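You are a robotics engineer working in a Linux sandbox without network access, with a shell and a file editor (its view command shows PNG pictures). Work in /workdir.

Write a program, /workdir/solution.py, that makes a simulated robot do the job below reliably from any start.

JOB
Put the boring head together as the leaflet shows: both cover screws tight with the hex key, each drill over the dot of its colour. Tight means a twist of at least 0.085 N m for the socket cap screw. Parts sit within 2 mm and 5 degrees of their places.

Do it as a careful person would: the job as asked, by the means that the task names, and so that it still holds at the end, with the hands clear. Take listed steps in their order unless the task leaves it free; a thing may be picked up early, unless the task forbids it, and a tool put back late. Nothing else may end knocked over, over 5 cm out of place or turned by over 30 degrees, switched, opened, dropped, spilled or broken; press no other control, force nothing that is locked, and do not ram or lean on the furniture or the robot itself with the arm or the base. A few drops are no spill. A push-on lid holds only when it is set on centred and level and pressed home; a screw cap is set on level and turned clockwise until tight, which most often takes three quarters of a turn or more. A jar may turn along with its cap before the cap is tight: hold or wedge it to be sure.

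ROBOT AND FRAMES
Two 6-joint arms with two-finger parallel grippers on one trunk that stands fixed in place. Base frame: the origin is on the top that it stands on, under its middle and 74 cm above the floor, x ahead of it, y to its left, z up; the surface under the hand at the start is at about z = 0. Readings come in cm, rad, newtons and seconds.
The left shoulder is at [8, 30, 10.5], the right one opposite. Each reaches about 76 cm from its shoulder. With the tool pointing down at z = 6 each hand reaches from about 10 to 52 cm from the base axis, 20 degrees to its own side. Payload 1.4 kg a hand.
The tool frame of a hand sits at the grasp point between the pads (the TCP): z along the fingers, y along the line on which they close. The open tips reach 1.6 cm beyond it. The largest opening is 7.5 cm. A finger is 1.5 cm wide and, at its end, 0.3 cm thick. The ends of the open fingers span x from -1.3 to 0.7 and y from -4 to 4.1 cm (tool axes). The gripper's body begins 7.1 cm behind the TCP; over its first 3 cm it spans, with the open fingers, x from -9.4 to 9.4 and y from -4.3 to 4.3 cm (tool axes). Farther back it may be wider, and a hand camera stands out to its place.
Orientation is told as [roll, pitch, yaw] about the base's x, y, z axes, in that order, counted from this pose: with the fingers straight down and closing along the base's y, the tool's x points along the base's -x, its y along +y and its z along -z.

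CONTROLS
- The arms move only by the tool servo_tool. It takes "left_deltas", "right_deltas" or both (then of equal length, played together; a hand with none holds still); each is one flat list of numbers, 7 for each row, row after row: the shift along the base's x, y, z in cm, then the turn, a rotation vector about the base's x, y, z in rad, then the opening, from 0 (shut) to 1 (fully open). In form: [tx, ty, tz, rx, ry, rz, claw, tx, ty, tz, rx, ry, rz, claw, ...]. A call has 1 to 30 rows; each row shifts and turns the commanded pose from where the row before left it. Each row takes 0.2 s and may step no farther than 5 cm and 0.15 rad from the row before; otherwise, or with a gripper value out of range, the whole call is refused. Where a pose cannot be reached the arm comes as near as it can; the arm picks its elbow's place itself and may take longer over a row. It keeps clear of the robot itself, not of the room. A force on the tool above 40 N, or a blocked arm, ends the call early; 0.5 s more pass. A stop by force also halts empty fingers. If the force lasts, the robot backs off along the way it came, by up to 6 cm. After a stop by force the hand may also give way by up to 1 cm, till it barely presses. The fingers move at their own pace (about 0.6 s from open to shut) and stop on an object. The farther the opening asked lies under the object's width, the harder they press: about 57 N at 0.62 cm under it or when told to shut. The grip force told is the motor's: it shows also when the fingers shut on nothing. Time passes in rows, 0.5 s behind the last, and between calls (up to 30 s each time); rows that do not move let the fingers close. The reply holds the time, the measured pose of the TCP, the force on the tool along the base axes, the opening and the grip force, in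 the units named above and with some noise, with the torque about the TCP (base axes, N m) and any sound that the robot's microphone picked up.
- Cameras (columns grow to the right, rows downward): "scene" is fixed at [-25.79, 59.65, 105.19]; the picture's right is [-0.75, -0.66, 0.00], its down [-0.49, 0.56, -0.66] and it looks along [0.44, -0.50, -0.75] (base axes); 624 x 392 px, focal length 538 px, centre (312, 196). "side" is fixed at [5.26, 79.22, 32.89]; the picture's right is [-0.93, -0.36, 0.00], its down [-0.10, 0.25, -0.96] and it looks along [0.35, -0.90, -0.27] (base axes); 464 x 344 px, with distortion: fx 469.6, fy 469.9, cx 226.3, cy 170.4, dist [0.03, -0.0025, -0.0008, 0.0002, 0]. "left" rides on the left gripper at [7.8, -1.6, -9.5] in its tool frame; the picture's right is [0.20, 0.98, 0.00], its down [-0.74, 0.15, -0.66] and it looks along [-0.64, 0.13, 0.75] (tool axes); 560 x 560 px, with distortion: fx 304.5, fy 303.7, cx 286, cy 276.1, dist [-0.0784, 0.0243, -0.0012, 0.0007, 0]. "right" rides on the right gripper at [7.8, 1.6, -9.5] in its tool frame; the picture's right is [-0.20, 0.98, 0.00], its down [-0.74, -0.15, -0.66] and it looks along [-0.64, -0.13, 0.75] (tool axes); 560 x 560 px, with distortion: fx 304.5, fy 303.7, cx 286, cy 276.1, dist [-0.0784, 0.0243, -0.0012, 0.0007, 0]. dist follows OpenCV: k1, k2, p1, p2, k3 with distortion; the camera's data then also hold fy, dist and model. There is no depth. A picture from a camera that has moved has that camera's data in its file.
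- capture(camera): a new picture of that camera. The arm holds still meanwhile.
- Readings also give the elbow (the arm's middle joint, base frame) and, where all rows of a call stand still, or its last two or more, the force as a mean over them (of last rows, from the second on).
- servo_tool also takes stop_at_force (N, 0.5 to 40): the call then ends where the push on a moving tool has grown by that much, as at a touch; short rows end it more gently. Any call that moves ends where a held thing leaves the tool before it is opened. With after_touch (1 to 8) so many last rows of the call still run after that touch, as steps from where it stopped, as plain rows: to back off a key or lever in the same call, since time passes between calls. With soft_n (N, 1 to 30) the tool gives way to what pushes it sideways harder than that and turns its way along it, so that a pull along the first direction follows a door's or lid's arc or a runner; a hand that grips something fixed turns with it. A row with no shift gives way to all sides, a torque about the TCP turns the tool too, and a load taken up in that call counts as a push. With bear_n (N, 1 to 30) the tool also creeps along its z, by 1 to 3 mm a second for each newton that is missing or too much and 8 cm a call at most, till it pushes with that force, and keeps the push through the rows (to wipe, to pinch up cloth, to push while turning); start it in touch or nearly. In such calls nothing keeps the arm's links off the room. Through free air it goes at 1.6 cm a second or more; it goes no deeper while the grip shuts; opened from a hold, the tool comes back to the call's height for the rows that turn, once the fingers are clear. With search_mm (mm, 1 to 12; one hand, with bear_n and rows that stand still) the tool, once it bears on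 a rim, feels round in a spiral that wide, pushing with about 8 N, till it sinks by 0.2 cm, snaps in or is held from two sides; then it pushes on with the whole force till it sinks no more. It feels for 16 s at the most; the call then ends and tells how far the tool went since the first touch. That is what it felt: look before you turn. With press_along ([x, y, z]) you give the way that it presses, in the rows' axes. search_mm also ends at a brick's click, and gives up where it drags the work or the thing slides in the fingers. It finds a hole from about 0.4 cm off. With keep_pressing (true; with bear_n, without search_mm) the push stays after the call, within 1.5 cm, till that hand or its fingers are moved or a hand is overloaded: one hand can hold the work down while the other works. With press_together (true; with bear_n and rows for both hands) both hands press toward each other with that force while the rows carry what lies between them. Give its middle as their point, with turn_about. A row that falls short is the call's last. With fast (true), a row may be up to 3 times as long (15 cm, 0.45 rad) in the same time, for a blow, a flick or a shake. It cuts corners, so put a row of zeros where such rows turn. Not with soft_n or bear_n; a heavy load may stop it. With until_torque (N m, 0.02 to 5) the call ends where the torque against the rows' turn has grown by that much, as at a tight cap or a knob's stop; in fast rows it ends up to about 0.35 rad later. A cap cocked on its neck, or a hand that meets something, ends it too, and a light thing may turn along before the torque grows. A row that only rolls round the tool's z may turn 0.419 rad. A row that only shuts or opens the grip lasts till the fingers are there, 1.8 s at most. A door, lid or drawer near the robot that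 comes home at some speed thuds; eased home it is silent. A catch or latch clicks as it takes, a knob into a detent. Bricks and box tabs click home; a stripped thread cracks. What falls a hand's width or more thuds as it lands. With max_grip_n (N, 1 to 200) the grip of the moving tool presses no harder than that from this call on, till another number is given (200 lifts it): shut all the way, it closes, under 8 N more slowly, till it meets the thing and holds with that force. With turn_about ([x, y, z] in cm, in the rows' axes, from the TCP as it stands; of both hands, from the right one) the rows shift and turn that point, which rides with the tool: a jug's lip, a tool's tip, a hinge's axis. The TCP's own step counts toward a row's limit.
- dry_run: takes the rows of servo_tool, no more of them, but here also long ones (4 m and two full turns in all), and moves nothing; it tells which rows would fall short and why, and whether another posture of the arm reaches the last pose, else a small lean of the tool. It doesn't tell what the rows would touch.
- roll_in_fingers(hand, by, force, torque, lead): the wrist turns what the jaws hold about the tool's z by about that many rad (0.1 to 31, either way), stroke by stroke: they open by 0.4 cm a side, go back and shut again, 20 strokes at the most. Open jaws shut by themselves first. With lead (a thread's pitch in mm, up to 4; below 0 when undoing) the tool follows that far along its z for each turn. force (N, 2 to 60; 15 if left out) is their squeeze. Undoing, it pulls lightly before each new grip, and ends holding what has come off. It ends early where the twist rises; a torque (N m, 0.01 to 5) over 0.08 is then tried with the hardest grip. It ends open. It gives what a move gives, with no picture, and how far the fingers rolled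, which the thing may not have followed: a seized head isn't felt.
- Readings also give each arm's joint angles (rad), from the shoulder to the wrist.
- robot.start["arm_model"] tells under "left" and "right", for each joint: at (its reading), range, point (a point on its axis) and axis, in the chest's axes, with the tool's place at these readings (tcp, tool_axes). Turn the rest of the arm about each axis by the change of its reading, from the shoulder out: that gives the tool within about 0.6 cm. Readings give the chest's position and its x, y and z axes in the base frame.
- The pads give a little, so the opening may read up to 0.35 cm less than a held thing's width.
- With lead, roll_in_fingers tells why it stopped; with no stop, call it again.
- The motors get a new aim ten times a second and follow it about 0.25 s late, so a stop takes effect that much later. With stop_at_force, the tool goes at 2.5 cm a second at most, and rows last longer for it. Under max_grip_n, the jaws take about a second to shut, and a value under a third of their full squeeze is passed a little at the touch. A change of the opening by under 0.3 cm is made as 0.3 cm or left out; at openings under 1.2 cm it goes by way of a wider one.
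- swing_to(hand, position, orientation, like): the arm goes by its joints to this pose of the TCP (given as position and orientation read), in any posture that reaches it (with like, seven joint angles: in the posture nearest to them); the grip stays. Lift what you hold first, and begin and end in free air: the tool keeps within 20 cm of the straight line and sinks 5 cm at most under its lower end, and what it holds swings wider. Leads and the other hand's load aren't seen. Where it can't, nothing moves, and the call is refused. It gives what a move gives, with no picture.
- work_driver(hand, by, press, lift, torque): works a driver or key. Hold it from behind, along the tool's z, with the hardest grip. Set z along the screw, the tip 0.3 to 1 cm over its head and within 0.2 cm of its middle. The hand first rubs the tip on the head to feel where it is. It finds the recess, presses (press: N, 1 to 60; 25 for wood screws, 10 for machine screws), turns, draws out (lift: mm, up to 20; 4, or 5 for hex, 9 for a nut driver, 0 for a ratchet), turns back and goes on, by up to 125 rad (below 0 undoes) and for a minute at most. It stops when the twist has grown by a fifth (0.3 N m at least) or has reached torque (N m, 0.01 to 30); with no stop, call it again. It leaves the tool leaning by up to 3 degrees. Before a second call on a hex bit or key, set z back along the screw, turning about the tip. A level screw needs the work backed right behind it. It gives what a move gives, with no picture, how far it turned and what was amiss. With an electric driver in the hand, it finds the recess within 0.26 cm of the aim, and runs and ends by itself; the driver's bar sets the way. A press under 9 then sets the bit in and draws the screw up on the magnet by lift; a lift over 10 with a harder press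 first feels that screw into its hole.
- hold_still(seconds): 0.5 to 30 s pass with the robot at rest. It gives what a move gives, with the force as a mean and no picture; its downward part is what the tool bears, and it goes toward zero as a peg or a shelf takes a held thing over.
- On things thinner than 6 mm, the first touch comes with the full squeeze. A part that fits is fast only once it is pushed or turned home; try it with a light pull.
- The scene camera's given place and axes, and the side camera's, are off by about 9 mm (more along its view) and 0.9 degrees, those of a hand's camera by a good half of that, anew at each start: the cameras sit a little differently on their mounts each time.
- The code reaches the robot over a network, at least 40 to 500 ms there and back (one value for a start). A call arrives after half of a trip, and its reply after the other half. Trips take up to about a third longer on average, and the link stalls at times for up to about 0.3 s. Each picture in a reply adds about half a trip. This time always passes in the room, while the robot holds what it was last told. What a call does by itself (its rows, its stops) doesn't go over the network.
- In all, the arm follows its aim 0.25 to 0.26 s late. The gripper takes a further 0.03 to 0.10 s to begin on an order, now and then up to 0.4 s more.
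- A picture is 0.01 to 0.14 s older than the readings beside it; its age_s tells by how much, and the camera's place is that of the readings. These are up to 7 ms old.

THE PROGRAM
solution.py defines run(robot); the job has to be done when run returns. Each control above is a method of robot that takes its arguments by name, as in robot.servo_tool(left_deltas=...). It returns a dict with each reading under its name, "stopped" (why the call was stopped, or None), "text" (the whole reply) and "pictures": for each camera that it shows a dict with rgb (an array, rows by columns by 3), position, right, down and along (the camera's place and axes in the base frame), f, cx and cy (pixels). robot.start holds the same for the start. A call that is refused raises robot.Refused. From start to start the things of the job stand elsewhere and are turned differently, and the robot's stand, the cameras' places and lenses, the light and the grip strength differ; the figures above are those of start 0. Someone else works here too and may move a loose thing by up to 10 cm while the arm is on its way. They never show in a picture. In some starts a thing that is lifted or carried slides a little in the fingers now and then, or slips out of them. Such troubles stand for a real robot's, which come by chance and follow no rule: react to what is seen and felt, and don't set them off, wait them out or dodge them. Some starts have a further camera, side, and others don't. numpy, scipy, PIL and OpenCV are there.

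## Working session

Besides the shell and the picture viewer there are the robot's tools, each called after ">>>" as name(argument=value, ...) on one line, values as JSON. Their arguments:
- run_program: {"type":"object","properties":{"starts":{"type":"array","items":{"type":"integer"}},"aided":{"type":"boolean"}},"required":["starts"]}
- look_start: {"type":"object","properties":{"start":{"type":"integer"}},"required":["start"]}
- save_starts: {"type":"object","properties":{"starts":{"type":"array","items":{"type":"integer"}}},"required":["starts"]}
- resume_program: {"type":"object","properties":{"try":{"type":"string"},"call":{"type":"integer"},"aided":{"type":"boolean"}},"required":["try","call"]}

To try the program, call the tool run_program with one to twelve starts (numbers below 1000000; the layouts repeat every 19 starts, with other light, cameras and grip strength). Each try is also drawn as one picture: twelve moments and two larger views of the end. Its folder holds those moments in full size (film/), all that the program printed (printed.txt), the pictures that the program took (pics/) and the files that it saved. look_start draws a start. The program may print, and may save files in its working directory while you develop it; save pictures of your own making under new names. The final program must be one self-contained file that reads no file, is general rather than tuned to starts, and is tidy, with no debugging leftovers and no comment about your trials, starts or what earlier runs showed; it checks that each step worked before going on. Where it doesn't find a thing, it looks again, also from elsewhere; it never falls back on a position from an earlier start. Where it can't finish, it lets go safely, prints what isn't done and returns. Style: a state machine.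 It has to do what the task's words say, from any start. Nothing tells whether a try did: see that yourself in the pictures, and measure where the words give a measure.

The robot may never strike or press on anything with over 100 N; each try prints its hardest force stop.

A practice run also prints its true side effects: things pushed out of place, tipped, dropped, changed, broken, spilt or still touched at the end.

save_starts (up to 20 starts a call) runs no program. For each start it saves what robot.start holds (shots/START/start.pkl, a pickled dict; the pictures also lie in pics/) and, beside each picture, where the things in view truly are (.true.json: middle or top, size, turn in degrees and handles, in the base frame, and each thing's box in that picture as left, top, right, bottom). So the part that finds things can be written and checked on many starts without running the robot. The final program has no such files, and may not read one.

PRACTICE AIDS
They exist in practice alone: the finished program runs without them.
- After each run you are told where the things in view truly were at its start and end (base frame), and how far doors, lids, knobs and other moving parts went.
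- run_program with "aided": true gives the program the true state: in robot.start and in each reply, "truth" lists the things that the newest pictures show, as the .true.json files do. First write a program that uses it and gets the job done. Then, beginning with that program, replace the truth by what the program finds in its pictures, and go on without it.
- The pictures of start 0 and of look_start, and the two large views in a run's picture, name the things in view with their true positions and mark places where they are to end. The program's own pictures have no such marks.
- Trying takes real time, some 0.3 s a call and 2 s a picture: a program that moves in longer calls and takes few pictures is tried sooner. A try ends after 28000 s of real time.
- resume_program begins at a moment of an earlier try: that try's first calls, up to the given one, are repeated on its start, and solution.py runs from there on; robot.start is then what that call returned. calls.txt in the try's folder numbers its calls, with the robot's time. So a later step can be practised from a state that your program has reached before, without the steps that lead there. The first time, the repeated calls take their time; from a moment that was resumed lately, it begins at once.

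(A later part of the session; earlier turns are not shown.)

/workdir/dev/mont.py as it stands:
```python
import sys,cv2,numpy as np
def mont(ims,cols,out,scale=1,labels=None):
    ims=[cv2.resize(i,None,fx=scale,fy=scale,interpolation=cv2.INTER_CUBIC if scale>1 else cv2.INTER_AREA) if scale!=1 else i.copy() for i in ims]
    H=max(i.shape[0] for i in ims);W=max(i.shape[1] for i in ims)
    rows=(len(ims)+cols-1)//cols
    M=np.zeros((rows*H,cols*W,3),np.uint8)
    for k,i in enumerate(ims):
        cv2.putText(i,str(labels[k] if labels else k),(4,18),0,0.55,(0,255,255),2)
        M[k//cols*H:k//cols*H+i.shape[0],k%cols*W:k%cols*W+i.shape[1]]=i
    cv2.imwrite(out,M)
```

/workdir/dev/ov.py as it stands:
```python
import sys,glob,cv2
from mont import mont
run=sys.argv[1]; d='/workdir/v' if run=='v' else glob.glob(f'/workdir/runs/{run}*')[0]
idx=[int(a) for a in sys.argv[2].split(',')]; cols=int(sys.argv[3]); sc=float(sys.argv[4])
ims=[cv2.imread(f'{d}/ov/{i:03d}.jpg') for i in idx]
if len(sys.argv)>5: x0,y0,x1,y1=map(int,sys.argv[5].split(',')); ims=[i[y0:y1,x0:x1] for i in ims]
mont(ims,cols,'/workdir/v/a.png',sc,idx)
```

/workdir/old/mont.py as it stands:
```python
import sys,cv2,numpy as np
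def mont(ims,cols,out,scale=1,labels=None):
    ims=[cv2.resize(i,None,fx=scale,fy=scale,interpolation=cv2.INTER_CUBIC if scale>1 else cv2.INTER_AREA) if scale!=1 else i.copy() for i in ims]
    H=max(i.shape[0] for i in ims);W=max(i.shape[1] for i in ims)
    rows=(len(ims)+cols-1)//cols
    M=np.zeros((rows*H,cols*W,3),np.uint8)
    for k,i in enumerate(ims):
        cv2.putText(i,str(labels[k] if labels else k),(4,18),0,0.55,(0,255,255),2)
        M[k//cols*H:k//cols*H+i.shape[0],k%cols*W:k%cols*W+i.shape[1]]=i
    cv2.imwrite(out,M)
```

```bash
cd /workdir; for s in 2 4 5; do echo == $s; wc -l runs/028_start$s/log.txt; grep -n "TROUBLE\|PLAN" runs/028_start$s/log.txt | cut -c1-210 | head -48; done
```

```text
== 2
1542 runs/028_start2/log.txt
14:#26 p7 46s PLAN put a spindle into its place at y = -8.0 cm in the head | spindle[-15.4  -2.3   3.5]t0 l g3.9 lean-15 c0.2 @[0.00 -8.00 2.08] t0.0 h0
24:#49 p13 74s PLAN put a spindle into its place at y = -4.8 cm in the head | spindle[-11.2  11.2   3.5]t0 l g3.9 lean-15 c0.2 @[0.00 -4.80 2.08] t0.0 h0
39:#82 p20 107s PLAN put a spindle into its place at y = -1.6 cm in the head | spindle[ 8.9 15.8  3.5]t1 l g3.9 lean-15 c0.2 @[0.00 -1.60 2.08] t0.0 h0
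53:#115 p27 142s PLAN put a spindle into its place at y = 1.6 cm in the head | spindle[14.7 24.6  3.5]t1 l g3.9 lean-15 c0.3 @[0.00 1.60 2.08] t0.0 h0
67:#149 p34 178s PLAN put a spindle into its place at y = 4.8 cm in the head | spindle[ 8.4 31.6  3.5]t1 l g3.9 lean-7 c0.1 @[0.00 4.80 2.08] t0.0 h0
79:#175 p40 209s PLAN put a spindle into its place at y = 8.0 cm in the head | spindle[ 1.4 36.5  3.5]t1 l g3.9 lean-7 c0.1 @[0.00 8.00 2.08] t0.0 h0
82:#179 p41 216s TROUBLE take the spindle is not as it was
84:#181 p42 217s PLAN put a spindle into its place at y = 8.0 cm in the head | spindle[-0.5 34.9  2.4]t103 l g3.9 lean-98 c1.3 @[-14.29 -11.21 1.30] t44.7 h-45 > r g3.9 lean-30 c0.6 @[0.00 8.00 2.08] t0.0 h0
87:#185 p43 223s TROUBLE take the spindle is not as it was
89:#187 p44 225s PLAN put a spindle into its place at y = 8.0 cm in the head | spindle[-0.5 34.9  2.4]t103 l g3.9 lean-98 c1.8 @[-14.29 -11.21 1.30] t44.7 h-45 > r g3.9 lean-30 c1.1 @[0.00 8.00 2.08] t0.0 h0
96:#205 p50 245s PLAN put a spindle into its place at y = 8.0 cm in the head | spindle[-12.9 -12.6   3.1]t43 r g3.9 lean-30 c0.9 @[0.00 8.00 2.08] t0.0 h0
107:#234 p56 285s PLAN put a cover into its place at y = 0.0 cm in the head | cover[10.9  0.   2.1]t0 l g0.45 lean-22 c0.5 @[0.00 0.00 4.10] t0.0 h0
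119:#260 p62 320s PLAN put a screw into its place at y = -11.2 cm in the head | screw[-13.3  24.3   1.3]t80 l g1.7 lean38 c3.9 @[0.00 -11.20 4.00] t0.0 h0
123:#271 p65 338s PLAN put a screw into its place at y = -11.2 cm in the head | held screw l g1.7 lean37 c1.7 @[-12.31 -13.19 1.16] t80.2 h135 > r g1.7 lean-60 c3.0 @[0.00 -11.20 4.00] t0.0 h0
128:#279 p68 347s PLAN put a screw into its place at y = -11.2 cm in the head | screw[-12.9 -12.6   1.3]t80 r g1.7 lean-60 c3.0 @[0.00 -11.20 4.00] t0.0 h0
138:#306 p74 387s PLAN put a screw into its place at y = 11.2 cm in the head | screw[ 11.  -21.3   1.3]t80 r g1.7 lean-67 c2.0 @[-12.31 -13.19 1.16] t80.2 h135 > l g1.7 lean30 c2.8 @[0.00 11.20 4.00] t0.0 h0
141:#310 p75 395s TROUBLE take the screw is not as it was
146:#320 p78 418s PLAN put a screw into its place at y = 11.2 cm in the head | screw[ 11.8 -21.3   1.3]t80 r g1.7 lean-67 c2.2 @[-12.31 -13.19 1.16] t80.2 h135 > l g1.7 lean30 c2.8 @[0.00 11.20 4.00] t0.0 h0
153:#340 p84 443s PLAN put a screw into its place at y = 11.2 cm in the head | screw[-13.  -12.4   1.3]t80 l g1.7 lean30 c3.0 @[0.00 11.20 4.00] t0.0 h0
162:#364 p90 480s PLAN put a screw into its place at y = 11.2 cm in the head | screw[ 0.  11.2  5.3]t0 l g1.7 lean-7 c0.2 @[0.00 11.20 4.00] t0.0 h0
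165:#367 p91 485s TROUBLE take the screw is not as it was
167:#369 p92 487s PLAN tighten the screw at y = -11.2 cm in the head | key[ 10.6 -27.2   5.5]t3 r g8.2 lean-11 c1.2 @[0.00 -11.20 4.00] t0.0 h0
173:#392 p96 517s PLAN tighten the screw at y = 11.2 cm in the head | held key r g8.2 lean-11 c0.1 @[-10.00 1.00 0.90] t0.0 h0 > l g8.2 lean-11 c0.1 @[0.00 11.20 4.00] t0.0 h0
193:#434 p102 560s PLAN tighten the screw at y = 11.2 cm in the head | key[-10.1   1.    5.4]t1 l g8.2 lean-11 c0.1 @[0.00 11.20 4.00] t0.0 h0
199:#453 p106 591s PLAN put a red drill into its place at y = 8.0 cm in the head | held key l g8.2 lean-10 c0.2 @[-10.00 1.00 0.90] t0.0 h0 > r g8.2 lean-11 c1.2 @[10.50 -27.00 1.10] t0.0 h0
217:#487 p115 635s PLAN put a red drill into its place at y = 8.0 cm in the head | red drill[  2. -23.   4.]t0 r g4.4 lean-30 c0.7 @[0.00 8.00 4.85] t0.0 h0
290:#602 p125 750s TROUBLE insert the red drill does not go in
292:#605 p126 752s PLAN put a red drill into its place at y = 8.0 cm in the head | held red drill r g4.4 lean-30 c0.7 @[0.00 8.00 4.85] t0.0 h0
320:#654 p135 808s PLAN put a red drill into its place at y = 8.0 cm in the head | red drill[-0.   8.1  8.1]t1 l g4.4 lean-15 c0.3 @[0.00 8.00 4.85] t0.0 h0
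417:#790 p145 947s TROUBLE insert the red drill does not go in
419:#793 p146 949s PLAN put a red drill into its place at y = 8.0 cm in the head | held red drill l g4.4 lean-15 c0.1 @[0.00 8.00 4.85] t0.0 h0
514:#916 p153 1070s TROUBLE insert the red drill does not go in
516:#919 p154 1072s PLAN put a red drill into its place at y = 8.0 cm in the head | held red drill l g4.4 lean-15 c0.2 @[-13.00 -12.50 0.90] t0.0 h0
521:#927 p157 1082s PLAN put a red drill into its place at y = 8.0 cm in the head | red drill[-13.  -12.3   3.7]t1 l g4.4 lean-15 c0.3 @[0.00 8.00 4.85] t0.0 h0
650:#1090 p167 1243s TROUBLE insert the red drill does not go in
652:#1093 p168 1244s PLAN put a red drill into its place at y = 8.0 cm in the head | held red drill l g4.4 lean-13 c0.4 @[0.00 8.00 4.85] t0.0 h0
755:#1223 p175 1373s TROUBLE insert the red drill does not go in
757:#1226 p176 1375s PLAN put a red drill into its place at y = 8.0 cm in the head | held red drill l g4.4 lean-14 c0.3 @[-13.00 -12.50 0.90] t0.0 h0
762:#1235 p179 1384s PLAN put a red drill into its place at y = 8.0 cm in the head | red drill[-13.2 -12.3   3.7]t1 l g4.4 lean-15 c0.4 @[0.00 8.00 4.85] t0.0 h0
899:#1408 p189 1554s TROUBLE insert the red drill does not go in
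901:#1411 p190 1556s PLAN put a red drill into its place at y = 8.0 cm in the head | held red drill l g4.4 lean-14 c0.3 @[0.00 8.00 4.85] t0.0 h0
948:#1489 p197 1633s TROUBLE insert the red drill does not go in
950:#1492 p198 1635s PLAN put a red drill into its place at y = 8.0 cm in the head | held red drill l g4.4 lean-14 c0.2 @[-8.00 11.50 0.90] t0.0 h0
955:#1501 p201 1646s PLAN put a red drill into its place at y = 8.0 cm in the head | red drill[-8.1 11.5  3.7]t1 l g4.4 lean-15 c0.7 @[0.00 8.00 4.85] t0.0 h0
1061:#1647 p211 1790s TROUBLE insert the red drill does not go in
1063:#1650 p212 1792s PLAN put a red drill into its place at y = 8.0 cm in the head | held red drill l g4.4 lean-15 c0.3 @[0.00 8.00 4.85] t0.0 h0
1151:#1765 p219 1907s TROUBLE insert the red drill does not go in
1153:#1768 p220 1909s PLAN put a red drill into its place at y = 8.0 cm in the head | held red drill l g4.4 lean-15 c1.1 @[-13.00 -18.50 0.90] t0.0 h0
== 4
1088 runs/028_start4/log.txt
19:#36 p10 69s PLAN put a spindle into its place at y = -8.0 cm in the head | spindle[-15.    2.    3.5]t1 r g3.9 lean-7 c0.0 @[0.00 -8.00 2.08] t0.0 h0
29:#59 p16 103s PLAN put a spindle into its place at y = -4.8 cm in the head | spindle[ 6.3 16.1  3.5]t1 r g3.9 lean-22 c0.5 @[0.00 -4.80 2.08] t0.0 h0
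49:#100 p24 152s PLAN put a spindle into its place at y = -1.6 cm in the head | spindle[-15.   13.9   3.5]t1 r g3.9 lean-7 c0.0 @[0.00 -1.60 2.08] t0.0 h0
59:#123 p30 180s PLAN put a spindle into its place at y = 1.6 cm in the head | spindle[13.5 16.4  3.5]t0 l g3.9 lean-22 c0.4 @[0.00 1.60 2.08] t0.0 h0
70:#151 p36 219s PLAN put a spindle into its place at y = 4.8 cm in the head | spindle[12.3 30.7  3.5]t0 l g3.9 lean-15 c0.2 @[0.00 4.80 2.08] t0.0 h0
80:#176 p42 250s PLAN put a spindle into its place at y = 8.0 cm in the head | spindle[-6.3 34.8  3.5]t0 l g3.9 lean-15 c0.2 @[0.00 8.00 2.08] t0.0 h0
91:#198 p48 277s PLAN put a cover into its place at y = 0.0 cm in the head | cover[10.9 -0.   2.2]t0 r g0.45 lean-7 c0.2 @[0.00 0.00 4.10] t0.0 h0
103:#223 p54 314s PLAN put a screw into its place at y = -11.2 cm in the head | screw[-8.6 23.5  1.3]t80 l g1.7 lean-82 c1.6 @[-13.69 24.81 1.16] t80.2 h45 > l g1.7 lean-60 c3.0 @[0.00 -11.20 4.00] t0.0 h0
110:#244 p60 351s PLAN put a screw into its place at y = -11.2 cm in the head | screw[-13.1  25.5   1.3]t80 l g1.7 lean-60 c3.0 @[0.00 -11.20 4.00] t0.0 h0
120:#268 p66 383s PLAN put a screw into its place at y = 11.2 cm in the head | screw[ 8.5 11.7  1.3]t80 l g1.7 lean38 c3.6 @[0.00 11.20 4.00] t0.0 h0
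123:#271 p67 393s TROUBLE take the screw is not as it was
125:#273 p68 395s PLAN put a screw into its place at y = 11.2 cm in the head | screw[-6.8  6.   1.3]t80 l g1.7 lean75 c1.8 @[-13.69 24.81 1.16] t80.2 h45 > l g1.7 lean-60 c3.0 @[0.00 11.20 4.00] t0.0 h0
130:#296 p72 424s PLAN put a screw into its place at y = 11.2 cm in the head | screw[-12.4  24.3   1.3]t80 l g1.7 lean38 c3.6 @[0.00 11.20 4.00] t0.0 h0
224:#425 p82 571s TROUBLE insert the screw does not go in
226:#428 p83 574s PLAN put a screw into its place at y = 11.2 cm in the head | held screw l g1.7 lean37 c2.4 @[0.00 11.20 4.00] t0.0 h0
237:#444 p86 590s PLAN put a screw into its place at y = 11.2 cm in the head | screw[-0.2 11.1  5.3]t1 l g1.7 lean-15 c0.3 @[0.00 11.20 4.00] t0.0 h0
240:#447 p87 596s TROUBLE take the screw is not as it was
242:#449 p88 597s PLAN tighten the screw at y = -11.2 cm in the head | key[ 10.5 -27.    5.6]t1 r g8.2 lean-11 c0.4 @[0.00 -11.20 4.00] t0.0 h0
248:#468 p92 630s PLAN tighten the screw at y = 11.2 cm in the head | held key r g8.2 lean-11 c0.0 @[0.00 11.20 4.00] t0.0 h0
252:#477 p93 640s PLAN put a red drill into its place at y = 8.0 cm in the head | held key r g8.2 lean-11 c0.5 @[10.50 -27.00 1.10] t0.0 h0
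260:#491 p96 662s PLAN put a red drill into its place at y = 8.0 cm in the head | red drill[  2.  -23.    4.1]t1 r g4.4 lean-15 c0.1 @[0.00 8.00 4.85] t0.0 h0
283:#531 p102 709s PLAN put a red drill into its place at y = 8.0 cm in the head | red drill[-0.   8.   8.1]t0 r g4.4 lean-15 c0.1 @[0.00 8.00 4.85] t0.0 h0
293:#552 p108 731s PLAN put a red drill into its place at y = 8.0 cm in the head | red drill[-0.   8.1  8.1]t1 r g4.4 lean-15 c0.2 @[0.00 8.00 4.85] t0.0 h0
314:#589 p114 771s PLAN put a red drill into its place at y = 8.0 cm in the head | red drill[0.  8.  8.1]t0 r g4.4 lean-15 c0.2 @[0.00 8.00 4.85] t0.0 h0
419:#729 p124 932s TROUBLE insert the red drill does not go in
421:#732 p125 934s PLAN put a red drill into its place at y = 8.0 cm in the head | held red drill r g4.4 lean-14 c0.1 @[0.00 8.00 4.85] t0.0 h0
434:#750 p128 953s PLAN put a red drill into its place at y = 8.0 cm in the head | red drill[-0.   8.1  8.1]t1 r g4.4 lean-15 c0.3 @[0.00 8.00 4.85] t0.0 h0
490:#837 p137 1051s PLAN put a red drill into its place at y = 8.0 cm in the head | red drill[-0.   8.1  8.1]t0 r g4.4 lean-22 c0.5 @[0.00 8.00 4.85] t0.0 h0
555:#942 p147 1171s TROUBLE insert the red drill does not go in
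557:#945 p148 1173s PLAN put a red drill into its place at y = 8.0 cm in the head | held red drill r g4.4 lean-22 c0.3 @[0.00 8.00 4.85] t0.0 h0
636:#1053 p155 1299s TROUBLE insert the red drill does not go in
638:#1056 p156 1301s PLAN put a red drill into its place at y = 8.0 cm in the head | held red drill r g4.4 lean-23 c0.2 @[2.00 -23.00 1.20] t0.0 h0
646:#1068 p159 1316s PLAN put a red drill into its place at y = 8.0 cm in the head | red drill[  2. -23.   4.]t1 r g4.4 lean-22 c0.5 @[0.00 8.00 4.85] t0.0 h0
711:#1169 p169 1433s TROUBLE insert the red drill does not go in
713:#1172 p170 1436s PLAN put a red drill into its place at y = 8.0 cm in the head | held red drill r g4.4 lean-23 c0.3 @[0.00 8.00 4.85] t0.0 h0
832:#1319 p177 1604s TROUBLE insert the red drill does not go in
834:#1322 p178 1607s PLAN put a red drill into its place at y = 8.0 cm in the head | held red drill r g4.4 lean-24 c0.3 @[2.00 -23.00 1.20] t0.0 h0
841:#1334 p181 1621s PLAN put a red drill into its place at y = 8.0 cm in the head | red drill[  2. -23.   4.]t1 r g4.4 lean-15 c0.7 @[0.00 8.00 4.85] t0.0 h0
970:#1502 p191 1814s TROUBLE insert the red drill does not go in
972:#1505 p192 1816s PLAN put a red drill into its place at y = 8.0 cm in the head | held red drill r g4.4 lean-15 c0.4 @[0.00 8.00 4.85] t0.0 h0
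1019:#1581 p199 1904s TROUBLE insert the red drill does not go in
1021:#1584 p200 1907s PLAN put a red drill into its place at y = 8.0 cm in the head | held red drill r g4.4 lean-15 c0.3 @[2.00 -23.00 1.20] t0.0 h0
1028:#1595 p203 1922s PLAN put a red drill into its place at y = 8.0 cm in the head | red drill[  2.1 -23.    4. ]t0 r g4.4 lean-22 c0.7 @[0.00 8.00 4.85] t0.0 h0
1054:#1654 p213 1996s TROUBLE insert the red drill does not go in
1056:#1657 p214 1998s PLAN put a red drill into its place at y = 8.0 cm in the head | held red drill r g4.4 lean-22 c0.3 @[0.00 8.00 4.85] t0.0 h0
1079:#1710 p221 2059s TROUBLE insert the red drill does not go in
1081:#1713 p222 2061s PLAN put a red drill into its place at y = 8.0 cm in the head | held red drill r g4.4 lean-22 c0.8 @[-13.00 11.50 0.90] t0.0 h0
== 5
136 runs/028_start5/log.txt
18:#29 p8 49s PLAN put a spindle into its place at y = -8.0 cm in the head | spindle[ -7.2 -12.    3.5]t1 r g3.9 lean-7 c0.0 @[0.00 -8.00 2.08] t0.0 h0
28:#54 p14 78s PLAN put a spindle into its place at y = -8.0 cm in the head | spindle[-0.  -8.   4.6]t0 r g3.9 lean-7 c0.0 @[0.00 -8.00 2.08] t0.0 h0
31:#57 p15 81s TROUBLE take the spindle is not as it was
33:#59 p16 82s PLAN put a spindle into its place at y = -4.8 cm in the head | spindle[-13.8  18.2   3.5]t0 l g3.9 lean-15 c0.2 @[0.00 -4.80 2.08] t0.0 h0
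44:#85 p22 114s PLAN put a spindle into its place at y = -1.6 cm in the head | spindle[14.2 19.6  3.5]t0 l g3.9 lean-15 c0.2 @[0.00 -1.60 2.08] t0.0 h0
48:#98 p25 130s TROUBLE bring the spindle slipped out of the left hand
57:#121 p32 170s PLAN put a spindle into its place at y = -1.6 cm in the head | spindle[-10.1  26.3   3.5]t1 l g3.9 lean-15 c0.2 @[0.00 -1.60 2.08] t0.0 h0
76:#169 p44 232s PLAN put a spindle into its place at y = 1.6 cm in the head | spindle[14.1 28.   3.5]t1 l g3.9 lean-15 c0.2 @[0.00 1.60 2.08] t0.0 h0
99:#220 p57 288s PLAN put a spindle into its place at y = 4.8 cm in the head | spindle[ 6.6 31.1  3.5]t0 l g3.9 lean-7 c0.1 @[0.00 4.80 2.08] t0.0 h0
102:#224 p58 293s TROUBLE take the spindle is not as it was
111:#241 p64 309s PLAN put a spindle into its place at y = 4.8 cm in the head | spindle[ 6.6 31.1  3.5]t0 l g3.9 lean-7 c0.1 @[0.00 4.80 2.08] t0.0 h0
```

```bash
cd /workdir; sed -n '130,150p;218,300p' runs/028_start4/log.txt | cut -c1-220
```

```text
#296 p72 424s PLAN put a screw into its place at y = 11.2 cm in the head | screw[-12.4  24.3   1.3]t80 l g1.7 lean38 c3.6 @[0.00 11.20 4.00] t0.0 h0
#296 p72 424s TAKE
#306 p75 438s   held True firm s0.80 n21 slid s0.83 [-0.03 -0.01 -0.02] [-0.   0.1 -0. ] [-11.53 23.90 4.68] t80.4 h166 (err [-0.17  0.03  0.04] true t81)
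#308 p76 443s   held True firm s0.83 n20 slid s0.85 [-0.   -0.01 -0.  ] [-0.  0. -0.] [0.14 11.24 7.57] t0.9 h-132 (err [0.03 0.03 0.15] true t2)
#310 p77 445s   held True firm s0.83 n22 slid s0.84 [-0. -0. -0.] [-0. -0. -0.] [-0.09 11.20 5.37] t0.3 h-47 (err [ 0.02 -0.01  0.15] true t1)
#312 p77 448s     touch [-0.  11.2  4.2] [0.03 11.21 4.27] t0.2 h-12 F[-0.5 -0.9  1.2] T[ 0.1   0.03 -0.04] w0.84
#313 p77 449s     touch [ 0.03 11.21  3.4 ] [-0.11 11.08 4.18] t1.8 h48 F[0.2 3.8 8.9] T[ 0.05 -0.05 -0.03] w0.84
#314 p77 450s     touch [-0.15 11.17  3.4 ] [-0.16 11.03 4.18] t2.2 h54 F[6.5 5.7 8.7] T[-0.01  0.01 -0.04] w0.84
#315 p77 451s     touch [-0.23 10.96  3.4 ] [-0.19 11.00 4.18] t2.2 h54 F[5.9 8.4 7.2] T[-0.1  -0.03 -0.06] w0.84
#316 p77 452s     touch [-0.09 10.98  3.4 ] [-0.18 11.00 4.17] t2.2 h54 F[1.6 8.6 5.7] T[-0.09  0.03 -0.04] w0.84
#317 p77 453s     touch [-0.19 11.1   3.4 ] [-0.19 11.03 4.16] t2.1 h61 F[7.5 4.4 7.9] T[0.07 0.05 0.  ] w0.84
#318 p77 454s     touch [-0.19 11.03  5.2 ] [0.03 11.22 4.70] t0.5 h-105 F[ 1.3 -1.3 -3.2] T[ 0.06 -0.11 -0.01] w0.84
#321 p77 458s     touch [-0.  11.2  4.2] [0.04 11.25 4.36] t0.2 h-152 F[0.  0.  0.9] T[ 0.08 -0.02  0.03] w0.84
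#322 p77 459s     touch [ 0.04 11.25  3.4 ] [-0.13 11.06 4.17] t1.4 h58 F[-2.6  4.   6.9] T[ 0.17 -0.15  0.  ] w0.84
#323 p77 460s     touch [-0.13 11.06  3.4 ] [-0.16 11.01 4.21] t1.5 h64 F[8.8 5.  7.5] T[ 0.08  0.08 -0.07] w0.84
#324 p77 461s     touch [-0.2 11.1  3.4] [-0.17 11.00 4.21] t1.7 h63 F[5.8 5.6 7.8] T[ 0.09  0.   -0.03] w0.84
#325 p77 462s     touch [-0.24 10.93  3.4 ] [-0.19 10.97 4.21] t1.6 h61 F[5.5 7.2 7.3] T[-0.03  0.07 -0.01] w0.84
#326 p77 463s     touch [-0.1  10.94  3.4 ] [-0.16 10.95 4.22] t1.6 h57 F[0.1 9.4 6.2] T[-0.15 -0.03  0.  ] w0.84
#327 p77 464s     touch [-0.17 11.05  3.4 ] [-0.19 10.98 4.19] t1.7 h63 F[7.6 6.2 9. ] T[ 0.12 -0.02 -0.07] w0.84
#328 p77 465s     touch [-0.19 10.98  5.2 ] [-0.01 11.11 4.66] t0.6 h-116 F[ 1.3  0.3 -3.6] T[ 0.02 -0.11  0.  ] w0.84
#330 p78 466s   held True firm s0.83 n22 slid s0.84 [-0.03  0.   -0.02] [-0.  0. -0.] [-0.04 11.21 4.95] t0.3 h-113 (err [0.06 0.   0.24] true t1)
#418 p81 564s     touch [-0.25 11.11  3.4 ] [-0.21 11.14 4.18] t1.0 h70 F[1.3 6.4 8.7] T[ 0.05 -0.03 -0.02] w0.82
#419 p81 565s     touch [-0.12 11.12  3.4 ] [-0.19 11.16 4.18] t1.0 h70 F[-2.5  6.2  8.3] T[ 0.08 -0.15  0.02] w0.82
#420 p81 566s     touch [-0.2  11.26  3.4 ] [-0.19 11.17 4.18] t1.2 h69 F[2.  1.7 9.3] T[0.13 0.02 0.  ] w0.82
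#421 p81 567s     touch [-0.19 11.17  5.2 ] [0.15 11.38 4.90] t0.9 h-126 F[ 1.6 -0.6 -1.6] T[ 0.09 -0.08 -0.01] w0.82
#423 p82 568s   held True firm s0.83 n21 slid s0.84 [ 0.01 -0.    0.01] [ 0. -0.  0.] [0.25 11.08 5.18] t0.6 h-129 (err [0.14 0.08 0.27] true t1)
#424 p82 570s     touch [ 0.2  11.01  4.2 ] [-0.02 10.67 5.03] t2.0 h62 F[3.8 0.6 5.2] T[0.04 0.01 0.01] w0.82
#425 p82 571s TROUBLE insert the screw does not go in
#425 p82 571s RECOVER
#428 p83 574s PLAN put a screw into its place at y = 11.2 cm in the head | held screw l g1.7 lean37 c2.4 @[0.00 11.20 4.00] t0.0 h0
#430 p84 575s   held True firm s0.83 n21 slid s0.83 [0. 0. 0.] [0. 0. 0.] [-0.06 11.17 7.70] t0.4 h13 (err [0.15 0.07 0.19] true t2)
#432 p85 577s   held True firm s0.83 n21 slid s0.84 [ 0.  0. -0.] [0. 0. 0.] [-0.04 11.14 5.59] t0.2 h77 (err [0.16 0.04 0.17] true t2)
#435 p85 581s     touch [ 0.  11.2  4.2] [-0.04 11.27 4.29] t0.2 h173 F[ 2.  -0.9  3.4] T[ 0.17  0.   -0.05] w0.82
#436 p85 582s     touch [-0.04 11.27  3.4 ] [-0.16 11.16 4.18] t1.3 h64 F[-0.7  1.8  8.6] T[ 0.23 -0.06  0.01] w0.82
#437 p85 583s     touch [-0.21 11.25  3.4 ] [-0.20 11.13 4.19] t1.7 h66 F[4.2 1.5 7.5] T[ 0.1  -0.03 -0.04] w0.82
#438 p85 584s     touch [-0.26 11.06  3.4 ] [-0.24 11.09 4.16] t1.7 h65 F[6.2 7.8 9.4] T[-0.02 -0.06 -0.01] w0.82
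#439 p85 585s     touch [-0.14 11.07  3.4 ] [-0.21 11.11 4.17] t1.6 h66 F[-1.4  7.7  6.2] T[-0.1  -0.03  0.02] w0.82
#440 p85 586s     touch [-0.22 11.2   3.4 ] [-0.23 11.12 4.15] t1.8 h68 F[6.  2.8 8.2] T[ 0.07 -0.01  0.  ] w0.82
#441 p85 587s     touch [-0.23 11.12  4.  ] [-0.19 11.11 4.28] t1.3 h71 F[3.5 4.1 1.1] T[-0.2   0.06  0.01] w0.82
#441 p85 587s RELEASE
#444 p86 590s PLAN put a screw into its place at y = 11.2 cm in the head | screw[-0.2 11.1  5.3]t1 l g1.7 lean-15 c0.3 @[0.00 11.20 4.00] t0.0 h0
#444 p86 590s TAKE
#447 p87 596s   stock  =screw[-0.  11.2  5. ]t0*(err [ 0.17  0.02 -0.  ] true t0)
#447 p87 596s TROUBLE take the screw is not as it was
#447 p87 596s RECOVER
#449 p88 597s PLAN tighten the screw at y = -11.2 cm in the head | key[ 10.5 -27.    5.6]t1 r g8.2 lean-11 c0.4 @[0.00 -11.20 4.00] t0.0 h0
#449 p88 597s TAKE
#460 p91 615s   held True firm s0.75 n148 slid s0.76 [-0.01  0.01  0.  ] [-0.5 -0.7  0.4] [10.55 -27.03 6.52] t1.1 h113 (no truth)
#460 p91 615s APPROACH
#462 p92 622s   held True firm s0.73 n150 slid s0.72 [ 0.01 -0.01 -0.  ] [ 0.  -0.1  0.2] [0.09 -11.34 8.11] t0.3 h56 (no truth)
#466 p92 628s     touch [  0.3  -11.2    5.24] [0.28 -11.20 5.84] t0.4 h-144 F[ 0.3  0.5 19.4] T[0.09 0.06 0.04] w1.27
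#468 p92 630s PLAN tighten the screw at y = 11.2 cm in the head | held key r g8.2 lean-11 c0.0 @[0.00 11.20 4.00] t0.0 h0
#468 p92 630s APPROACH
#471 p93 633s   held True firm s0.71 n144 slid s0.72 [ 0.01 -0.02 -0.01] [-0.2  0.   0.3] [0.07 11.28 7.88] t0.5 h-142 (no truth)
#475 p93 638s     touch [ 0.3  11.2   5.18] [0.31 11.12 5.82] t0.3 h-147 F[ 1.7  2.7 15.3] T[ 0.    0.1  -0.05] w1.27
#477 p93 640s PLAN put a red drill into its place at y = 8.0 cm in the head | held key r g8.2 lean-11 c0.5 @[10.50 -27.00 1.10] t0.0 h0
#480 p94 649s   held True firm s0.75 n150 slid s0.74 [ 0.   -0.01 -0.01] [ 0.1 -0.1  0.1] [10.40 -26.82 6.88] t0.3 h3 (no truth)
#482 p95 651s   held True firm s0.72 n149 slid s0.74 [ 0.01  0.   -0.  ] [-0.   0.1  0.1] [10.47 -26.98 4.35] t0.1 h4 (no truth)
#485 p95 655s     touch [ 10.5 -27.    3.2] [10.50 -27.02 3.24] t0.1 h96 F[2.7 0.2 1.5] T[0.05 0.03 0.02] w1.27
#486 p95 657s     touch [ 10.5  -27.02   2.04] [10.54 -27.09 2.06] t0.3 h151 F[0.1 0.2 1.3] T[0.04 0.03 0.02] w1.27
#487 p95 658s     touch [ 10.54 -27.09   0.86] [10.52 -27.10 0.99] t0.1 h148 F[ 3.5 -0.3  6.1] T[-0.04  0.08 -0.02] w1.27
#488 p95 659s     touch [ 10.52 -27.1    0.84] [10.51 -27.10 0.99] t0.1 h148 F[ 4.5 -1.9  6.2] T[-0.05  0.05 -0.02] w1.27
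#488 p95 659s RELEASE
#491 p96 662s PLAN put a red drill into its place at y = 8.0 cm in the head | red drill[  2.  -23.    4.1]t1 r g4.4 lean-15 c0.1 @[0.00 8.00 4.85] t0.0 h0
#491 p96 662s TAKE
#502 p99 676s   held True firm s0.71 n109 slid s0.69 [-0.06 -0.   -0.04] [ 0.1 -0.3 -0. ] [2.16 -22.90 4.61] t1.0 h163 (err [ 0.11  0.02 -0.04] true t0)
#505 p100 680s   held True firm s0.68 n104 slid s0.69 [-0.01  0.01 -0.01] [ 0.2 -0.2 -0.1] [0.16 7.86 8.48] t0.1 h-148 (err [ 0.16  0.06 -0.07] true t1)
#507 p101 682s   held True firm s0.68 n101 slid s0.64 [ 0.    0.01 -0.  ] [ 0.1 -0.1 -0. ] [0.07 7.86 7.43] t0.2 h76 (err [ 0.17  0.07 -0.12] true t1)
#510 p101 686s     touch [0.   8.   6.55] [0.09 8.01 6.53] t0.1 h20 F[4.6 2.  1.2] T[-0.07  0.07  0.04] w0.65
#511 p101 687s     touch [0.09 8.01 5.33] [0.10 8.01 5.44] t0.2 h33 F[2.1 0.5 2.8] T[-0.06  0.06  0.02] w0.65
#512 p101 689s     touch [0.1  8.01 4.25] [0.08 7.94 5.03] t0.2 h-142 F[ 0.1  1.7 16.5] T[-0.19 -0.04  0.03] w0.65
#513 p101 690s     touch [0.08 7.94 4.25] [0.09 7.96 5.03] t0.4 h-140 F[ 0.2  0.6 16.3] T[-0.15  0.    0.02] w0.65
#514 p101 691s     touch [0.05 8.05 4.25] [0.06 8.00 5.01] t0.4 h-140 F[-0.2  0.  15.4] T[-0.11 -0.06  0.02] w0.65
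#515 p101 692s     touch [-0.01  7.92  4.25] [0.10 7.96 5.01] t0.6 h-135 F[ 0.4  1.2 14.7] T[-0.15  0.   -0.01] w0.65
#516 p101 693s     touch [0.2  7.94 4.25] [0.17 7.95 5.02] t0.4 h-134 F[-4.7 -3.8 12.4] T[ 0.   -0.15 -0.01] w0.65
#517 p101 694s     touch [0.15 8.05 4.25] [0.16 7.96 5.02] t0.3 h-132 F[-4.7 -3.9 12.7] T[-0.04 -0.15  0.  ] w0.65
#518 p101 695s     touch [0.16 7.96 7.55] [0.19 8.04 7.68] t0.0 h-97 F[-3.  -4.2 -3.7] T[ 0.04 -0.03  0.04] w0.65
#521 p101 698s     touch [0.   8.   6.55] [0.08 8.06 6.67] t0.1 h16 F[2.  1.9 1.6] T[-0.01  0.06  0.03] w0.65
#522 p101 700s     touch [0.08 8.06 5.47] [0.05 8.04 5.46] t0.1 h16 F[3.2 2.3 1.2] T[-0.08  0.06  0.04] w0.65
#523 p101 701s     touch [0.05 8.04 4.26] [0.04 8.01 5.02] t0.6 h-134 F[ 1.5  0.5 15.8] T[-0.16 -0.03  0.  ] w0.65
#524 p101 702s     touch [0.04 8.01 4.25] [0.05 8.00 5.01] t0.6 h-139 F[ 0.8  0.8 15.4] T[-0.15 -0.01  0.04] w0.65
#525 p101 703s     touch [0.01 8.09 4.25] [0.01 8.05 5.01] t0.6 h-139 F[ 0.6 -0.3 15.3] T[-0.13 -0.03  0.05] w0.65
#526 p101 704s     touch [-0.05  7.97  4.25] [0.02 8.06 5.01] t0.8 h-135 F[ 1.1  0.4 15.5] T[-0.14 -0.02  0.02] w0.65
#527 p101 706s     touch [0.12 8.03 4.25] [0.09 8.00 4.99] t0.6 h-139 F[-3.4 -3.5 11.6] T[-0.01 -0.15 -0.02] w0.65
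#528 p101 706s     touch [0.09 8.   4.84] [0.09 8.01 5.10] t0.4 h-133 F[-4.5 -3.5  2.9] T[ 0.03 -0.08  0.03] w0.65
#528 p101 706s RELEASE
#531 p102 709s PLAN put a red drill into its place at y = 8.0 cm in the head | red drill[-0.   8.   8.1]t0 r g4.4 lean-15 c0.1 @[0.00 8.00 4.85] t0.0 h0
#531 p102 709s TAKE
#540 p105 718s   held True firm s0.70 n111 slid s0.71 [-0.03  0.01 -0.02] [ 0.3 -0.4 -0.1] [0.11 8.11 8.90] t1.5 h-130 (err [ 0.16  0.05 -0.05] true t1)
#542 p106 720s   held True firm s0.67 n106 slid s0.67 [ 0.    0.01 -0.  ] [ 0.2 -0.  -0. ] [0.03 8.00 8.45] t0.3 h70 (err [ 0.24  0.11 -0.1 ] true t1)
#544 p107 721s   held True firm s0.69 n105 slid s0.67 [0. 0. 0.] [ 0.1 -0.1 -0. ] [-0.10 7.87 7.43] t0.3 h70 (err [ 0.2   0.08 -0.12] true t1)
#546 p107 724s     touch [0.   8.   6.55] [0.01 8.06 6.58] t0.2 h118 F[1.2 1.3 1.6] T[-0.03  0.04  0.02] w0.65
#547 p107 726s     touch [0.01 8.06 5.38] [-0.05 8.09 5.37] t0.2 h89 F[2.7 2.3 1.3] T[0.01 0.03 0.02] w0.65
#548 p107 727s     touch [-0.05  8.09  4.25] [-0.08 8.09 4.99] t0.7 h-142 F[ 1.7  1.7 15. ] T[-0.13 -0.03 -0.03] w0.65
#549 p107 728s     touch [-0.08  8.09  4.84] [-0.05 8.14 5.11] t0.5 h-154 F[-4.  -5.7  3.1] T[-0.03  0.01  0.04] w0.65
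#549 p107 728s RELEASE
#552 p108 731s PLAN put a red drill into its place at y = 8.0 cm in the head | red drill[-0.   8.1  8.1]t1 r g4.4 lean-15 c0.2 @[0.00 8.00 4.85] t0.0 h0
#552 p108 731s TAKE
#563 p111 742s   held True firm s0.68 n112 slid s0.69 [0.03 0.01 0.02] [ 0.5  0.  -0.1] [0.02 8.09 8.99] t0.9 h-151 (err [ 0.18  0.07 -0.06] true t1)
#566 p112 745s   held True firm s0.67 n110 slid s0.62 [0.   0.01 0.01] [ 0.1 -0.2 -0. ] [-0.01 7.98 8.27] t0.3 h132 (err [ 0.18  0.09 -0.08] true t1)
#568 p113 747s   held True firm s0.69 n109 slid s0.67 [ 0. -0.  0.] [-0.  -0.1  0. ] [-0.04 8.03 7.80] t0.1 h-47 (err [ 0.27  0.13 -0.05] true t1)
#570 p113 750s     touch [-0.    8.    6.55] [0.10 8.03 6.54] t0.3 h-73 F[3.  3.6 1.9] T[-0.06  0.02 -0.03] w0.66
#571 p113 752s     touch [0.1  8.03 5.34] [0.08 8.03 5.42] t0.3 h-49 F[0.3 1.  2.1] T[-0.07  0.   -0.07] w0.66
#572 p113 753s     touch [0.08 8.03 4.25] [0.07 8.02 5.02] t0.5 h-100 F[ 0.   0.9 17.6] T[-0.2   0.   -0.03] w0.66
```

```bash
cd /workdir; sed -n '44,136p' runs/028_start5/log.txt | cut -c1-260; tail -30 runs/028_start5/printed.txt | cut -c1-200 | uniq -c
```

```text
#85 p22 114s PLAN put a spindle into its place at y = -1.6 cm in the head | spindle[14.2 19.6  3.5]t0 l g3.9 lean-15 c0.2 @[0.00 -1.60 2.08] t0.0 h0
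#85 p22 114s TAKE
#97 p25 127s   held True firm s0.64 n139 slid s0.65 [ 0.02 -0.01  0.02] [ 0.1 -0.1 -0. ] [14.49 19.78 4.63] t0.6 h12 (err [0.02 0.19 0.02] true t1)
#98 p25 130s   !! servo_tool stopped in row 7 (left hand): the held thing left the tool; the commanded pose is now the measured one []
#98 p25 130s TROUBLE bring the spindle slipped out of the left hand
#98 p25 130s RECOVER
#100 p26 131s SEARCH
#103 p27 134s SEARCH
#106 p28 138s SEARCH
#110 p29 146s SEARCH
#114 p30 154s SEARCH
#117 p31 158s SEARCH
#121 p32 170s   stock  +black drill[ 10.6 -12.5   1.4]t92(FALSE?)
#121 p32 170s PLAN put a spindle into its place at y = -1.6 cm in the head | spindle[-10.1  26.3   3.5]t1 l g3.9 lean-15 c0.2 @[0.00 -1.60 2.08] t0.0 h0
#121 p32 170s TAKE
#128 p34 181s   stock  +screw[ 8.1 11.8  1.3]t80(FALSE?)
#134 p35 187s   held True firm s0.62 n146 slid s0.63 [-0.07  0.   -0.02] [-0.1 -0.   0. ] [-10.16 26.29 4.28] t0.8 h-7 (err [-0.02 -0.02 -0.03] true t0)
#137 p36 191s   held True firm s0.67 n142 slid s0.67 [ 0.01 -0.   -0.  ] [-0.   0.5  0. ] [-0.00 -1.64 5.77] t0.7 h-103 (err [-0.01  0.03  0.05] true t1)
#139 p37 192s   held True firm s0.61 n141 slid s0.61 [-0.   -0.   -0.01] [-0.1  0.3  0. ] [-0.35 -1.41 3.19] t1.5 h-61 (err [-0.02  0.03 -0.03] true t0)
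#141 p37 195s     touch [ 0.   -1.6   2.44] [-0.09 -1.59 2.98] t0.2 h115 F[ 2.9 -4.   7.6] T[0.2  0.09 0.01] w1.50
#144 p37 198s     touch [ 0.   -1.6   2.44] [-0.03 -1.52 2.61] t0.2 h-7 F[ 3.5 -3.   0.3] T[ 0.04  0.04 -0.05] w1.50
#145 p37 199s     touch [-0.03 -1.52  1.48] [-0.01 -1.42 1.99] t0.2 h90 F[ 2.2 -4.2 11.5] T[0.35 0.15 0.04] w1.50
#146 p37 200s     touch [-0.01 -1.42  1.84] [-0.01 -1.42 2.05] t0.2 h64 F[-6.6  4.7 -0.9] T[ 0.02 -0.05  0.04] w1.50
#146 p37 200s RELEASE
#149 p38 202s   stock  =spindle[-0.  -1.6  4.7]t1*(err [-0.02  0.04  0.  ] true t0)
#149 p38 202s SEARCH
#152 p39 207s SEARCH
#155 p40 212s SEARCH
#159 p41 220s SEARCH
#163 p42 225s   stock  -screw[-7.9 27.3  1.8]t40
#163 p42 225s SEARCH
#166 p43 228s SEARCH
#169 p44 232s PLAN put a spindle into its place at y = 1.6 cm in the head | spindle[14.1 28.   3.5]t1 l g3.9 lean-15 c0.2 @[0.00 1.60 2.08] t0.0 h0
#169 p44 232s TAKE
#175 p46 239s   stock  -spindle[ 6.6 31.1  3.5]t1
#179 p47 243s   held True firm s0.64 n146 slid s0.64 [ 0.01 -0.    0.02] [ 0.3  0.3 -0.1] [14.25 27.69 4.51] t0.7 h50 (err [0.07 0.01 0.  ] true t1)
#182 p48 247s   held True firm s0.46 n147 slid s0.66 [0.11 0.   0.4 ] [-0.2  0.5  0. ] [-0.09 1.87 4.93] t0.3 h-117 (err [0.01 0.06 0.02] true t1)
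#185 p49 250s   held True firm s0.65 n159 slid s0.65 [ 0. -0. -0.] [-0.   0.2  0. ] [-0.10 1.54 3.81] t0.4 h174 (err [-0.02  0.04 -0.  ] true t2)
#188 p49 253s     touch [-0.    1.6   2.44] [-0.07 1.60 3.01] t0.4 h117 F[ 3.9 -1.8 11. ] T[ 0.23  0.15 -0.06] w1.46
#190 p49 256s     touch [-0.    1.6   2.44] [-0.08 1.61 2.98] t0.2 h110 F[ 2.8 -2.7 12.8] T[ 0.22  0.18 -0.05] w1.46
#192 p50 256s   held True firm s0.65 n158 slid s0.66 [-0. -0. -0.] [-0.  -0.1  0. ] [-0.04 1.47 3.49] t0.4 h125 (err [-0.06 -0.02 -0.02] true t2)
#194 p50 259s     touch [0.04 1.51 2.44] [-0.01 1.54 2.94] t0.0 h151 F[ 2.7 -2.5 14.3] T[0.17 0.2  0.01] w1.46
#197 p50 262s     touch [0.01 1.7  2.44] [-0.01 1.73 2.50] t0.1 h-12 F[ 0.9 -0.8  0.5] T[ 0.04  0.04 -0.02] w1.46
#198 p50 263s     touch [-0.01  1.73  1.48] [-0.04 1.75 2.00] t0.2 h124 F[ 3.  -2.7 11.6] T[0.31 0.24 0.01] w1.46
#199 p50 264s     touch [-0.04  1.75  1.85] [-0.03 1.73 2.05] t0.3 h120 F[-0.4  0.   4.2] T[0.1  0.1  0.01] w1.46
#199 p50 264s RELEASE
#202 p51 266s   stock  =spindle[-0.   1.6  4.7]t1*(err [-0.03  0.03  0.01] true t0)
#202 p51 266s SEARCH
#205 p52 272s SEARCH
#208 p53 275s   stock  +spindle[ 6.5 31.1  3.5]t1(err [-0.06 -0.04 -0.01] true t0) -screw[13.4 28.8  1.3]t80
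#208 p53 275s SEARCH
#211 p54 278s SEARCH
#214 p55 281s SEARCH
#217 p56 284s   stock  +screw[ 5.  11.4  1.8]t40(FALSE?)
#217 p56 284s SEARCH
#220 p57 288s PLAN put a spindle into its place at y = 4.8 cm in the head | spindle[ 6.6 31.1  3.5]t0 l g3.9 lean-7 c0.1 @[0.00 4.80 2.08] t0.0 h0
#220 p57 288s TAKE
#224 p58 293s   stock  +spindle[ 6.6 31.1  3.5]t0(err [-0.03 -0.02 -0.02] true t0) -spindle[ 6.6 31.1  3.5]t0
#224 p58 293s TROUBLE take the spindle is not as it was
#224 p58 293s RECOVER
#226 p59 294s SEARCH
#229 p60 298s SEARCH
#232 p61 300s SEARCH
#235 p62 303s   stock  -screw[ 8.1 11.8  1.3]t80
#235 p62 303s SEARCH
#238 p63 306s SEARCH
#241 p64 309s   stock  +spindle[4.7 9.6 2.4]t102(err [-0.1   0.07  0.16] true t103) -screw[ 5.  11.4  1.8]t40
#241 p64 309s PLAN put a spindle into its place at y = 4.8 cm in the head | spindle[ 6.6 31.1  3.5]t0 l g3.9 lean-7 c0.1 @[0.00 4.80 2.08] t0.0 h0
#241 p64 309s TAKE
#254 p67 322s   held True firm s0.63 n138 slid s0.64 [-0.03 -0.01 -0.  ] [ 0.6 -0.1 -0.1] [6.65 31.09 4.32] t1.3 h39 (err [-0.01  0.03 -0.1 ] true t1)
#257 p68 328s   held True firm s0.65 n129 slid s0.66 [-0.01  0.01 -0.  ] [0.  0.5 0. ] [-0.01 4.86 5.64] t0.5 h-74 (err [-0.01  0.03  0.03] true t1)
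#259 p69 329s   held True firm s0.66 n136 slid s0.65 [ 0.   -0.01 -0.  ] [ 0.2  0.2 -0. ] [-0.07 4.88 3.23] t0.7 h-58 (err [-0.05  0.05  0.02] true t1)
#261 p69 332s     touch [-0.    4.8   2.44] [-0.03 4.88 2.53] t0.3 h-86 F[ 5.  -4.   0.3] T[0.01 0.01 0.  ] w1.52
#262 p69 333s     touch [-0.03  4.88  1.48] [-0.09 4.84 2.00] t0.3 h177 F[-2.8  1.   4.6] T[ 0.06  0.09 -0.03] w1.52
#263 p69 334s     touch [-0.09  4.84  1.85] [-0.09 4.81 2.11] t0.3 h176 F[-5.6  4.9 -0.3] T[ 0.02 -0.03  0.  ] w1.52
#263 p69 334s RELEASE
#266 p70 336s   stock  =spindle[-0.   4.8  4.7]t1*(err [-0.01  0.02 -0.01] true t0)
#266 p70 336s SEARCH
#269 p71 340s SEARCH
#272 p72 344s SEARCH
#275 p73 347s SEARCH
#278 p74 350s SEARCH
#281 p75 354s SEARCH
#284 p76 357s SEARCH
#287 p77 360s SEARCH
#290 p78 363s SEARCH
#293 p79 366s SEARCH
#296 p80 370s SEARCH
#299 p81 373s SEARCH
#302 p82 376s SEARCH
#305 p83 379s GIVE_UP
#305 p83 379s RECOVER
#307 p84 381s FINISH
      1 Setback: the spindle slipped out of the left hand.
      1 Setback: the spindle is not as it was.
     14 Setback: there is no way to take a spindle to its place.
      1 Not done: put a spindle into its place at y = 8.0 cm in the head.
      1 Not done: put a cover into its place at y = 0.0 cm in the head.
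      1 Not done: put a screw into its place at y = -11.2 cm in the head.
      1 Not done: put a screw into its place at y = 11.2 cm in the head.
      1 Not done: tighten the screw at y = -11.2 cm in the head.
      1 Not done: tighten the screw at y = 11.2 cm in the head.
      1 Not done: put a red drill into its place at y = 8.0 cm in the head.
      1 Not done: put a black drill into its place at y = 4.8 cm in the head.
      1 Not done: put a red drill into its place at y = 1.6 cm in the head.
      1 Not done: put a black drill into its place at y = -1.6 cm in the head.
      1 Not done: put a red drill into its place at y = -4.8 cm in the head.
      1 Not done: put a black drill into its place at y = -8.0 cm in the head.
      1 Not done: put a index pin into its place at y = -14.4 cm in the head.
      1 real 651s cpu 62s calls 308 pics 84 mem 338
```

```bash
cd /workdir/dev; python ov.py 028_start5 57,58,59,46,64,63 3 0.55
```

```text
(no output)
```

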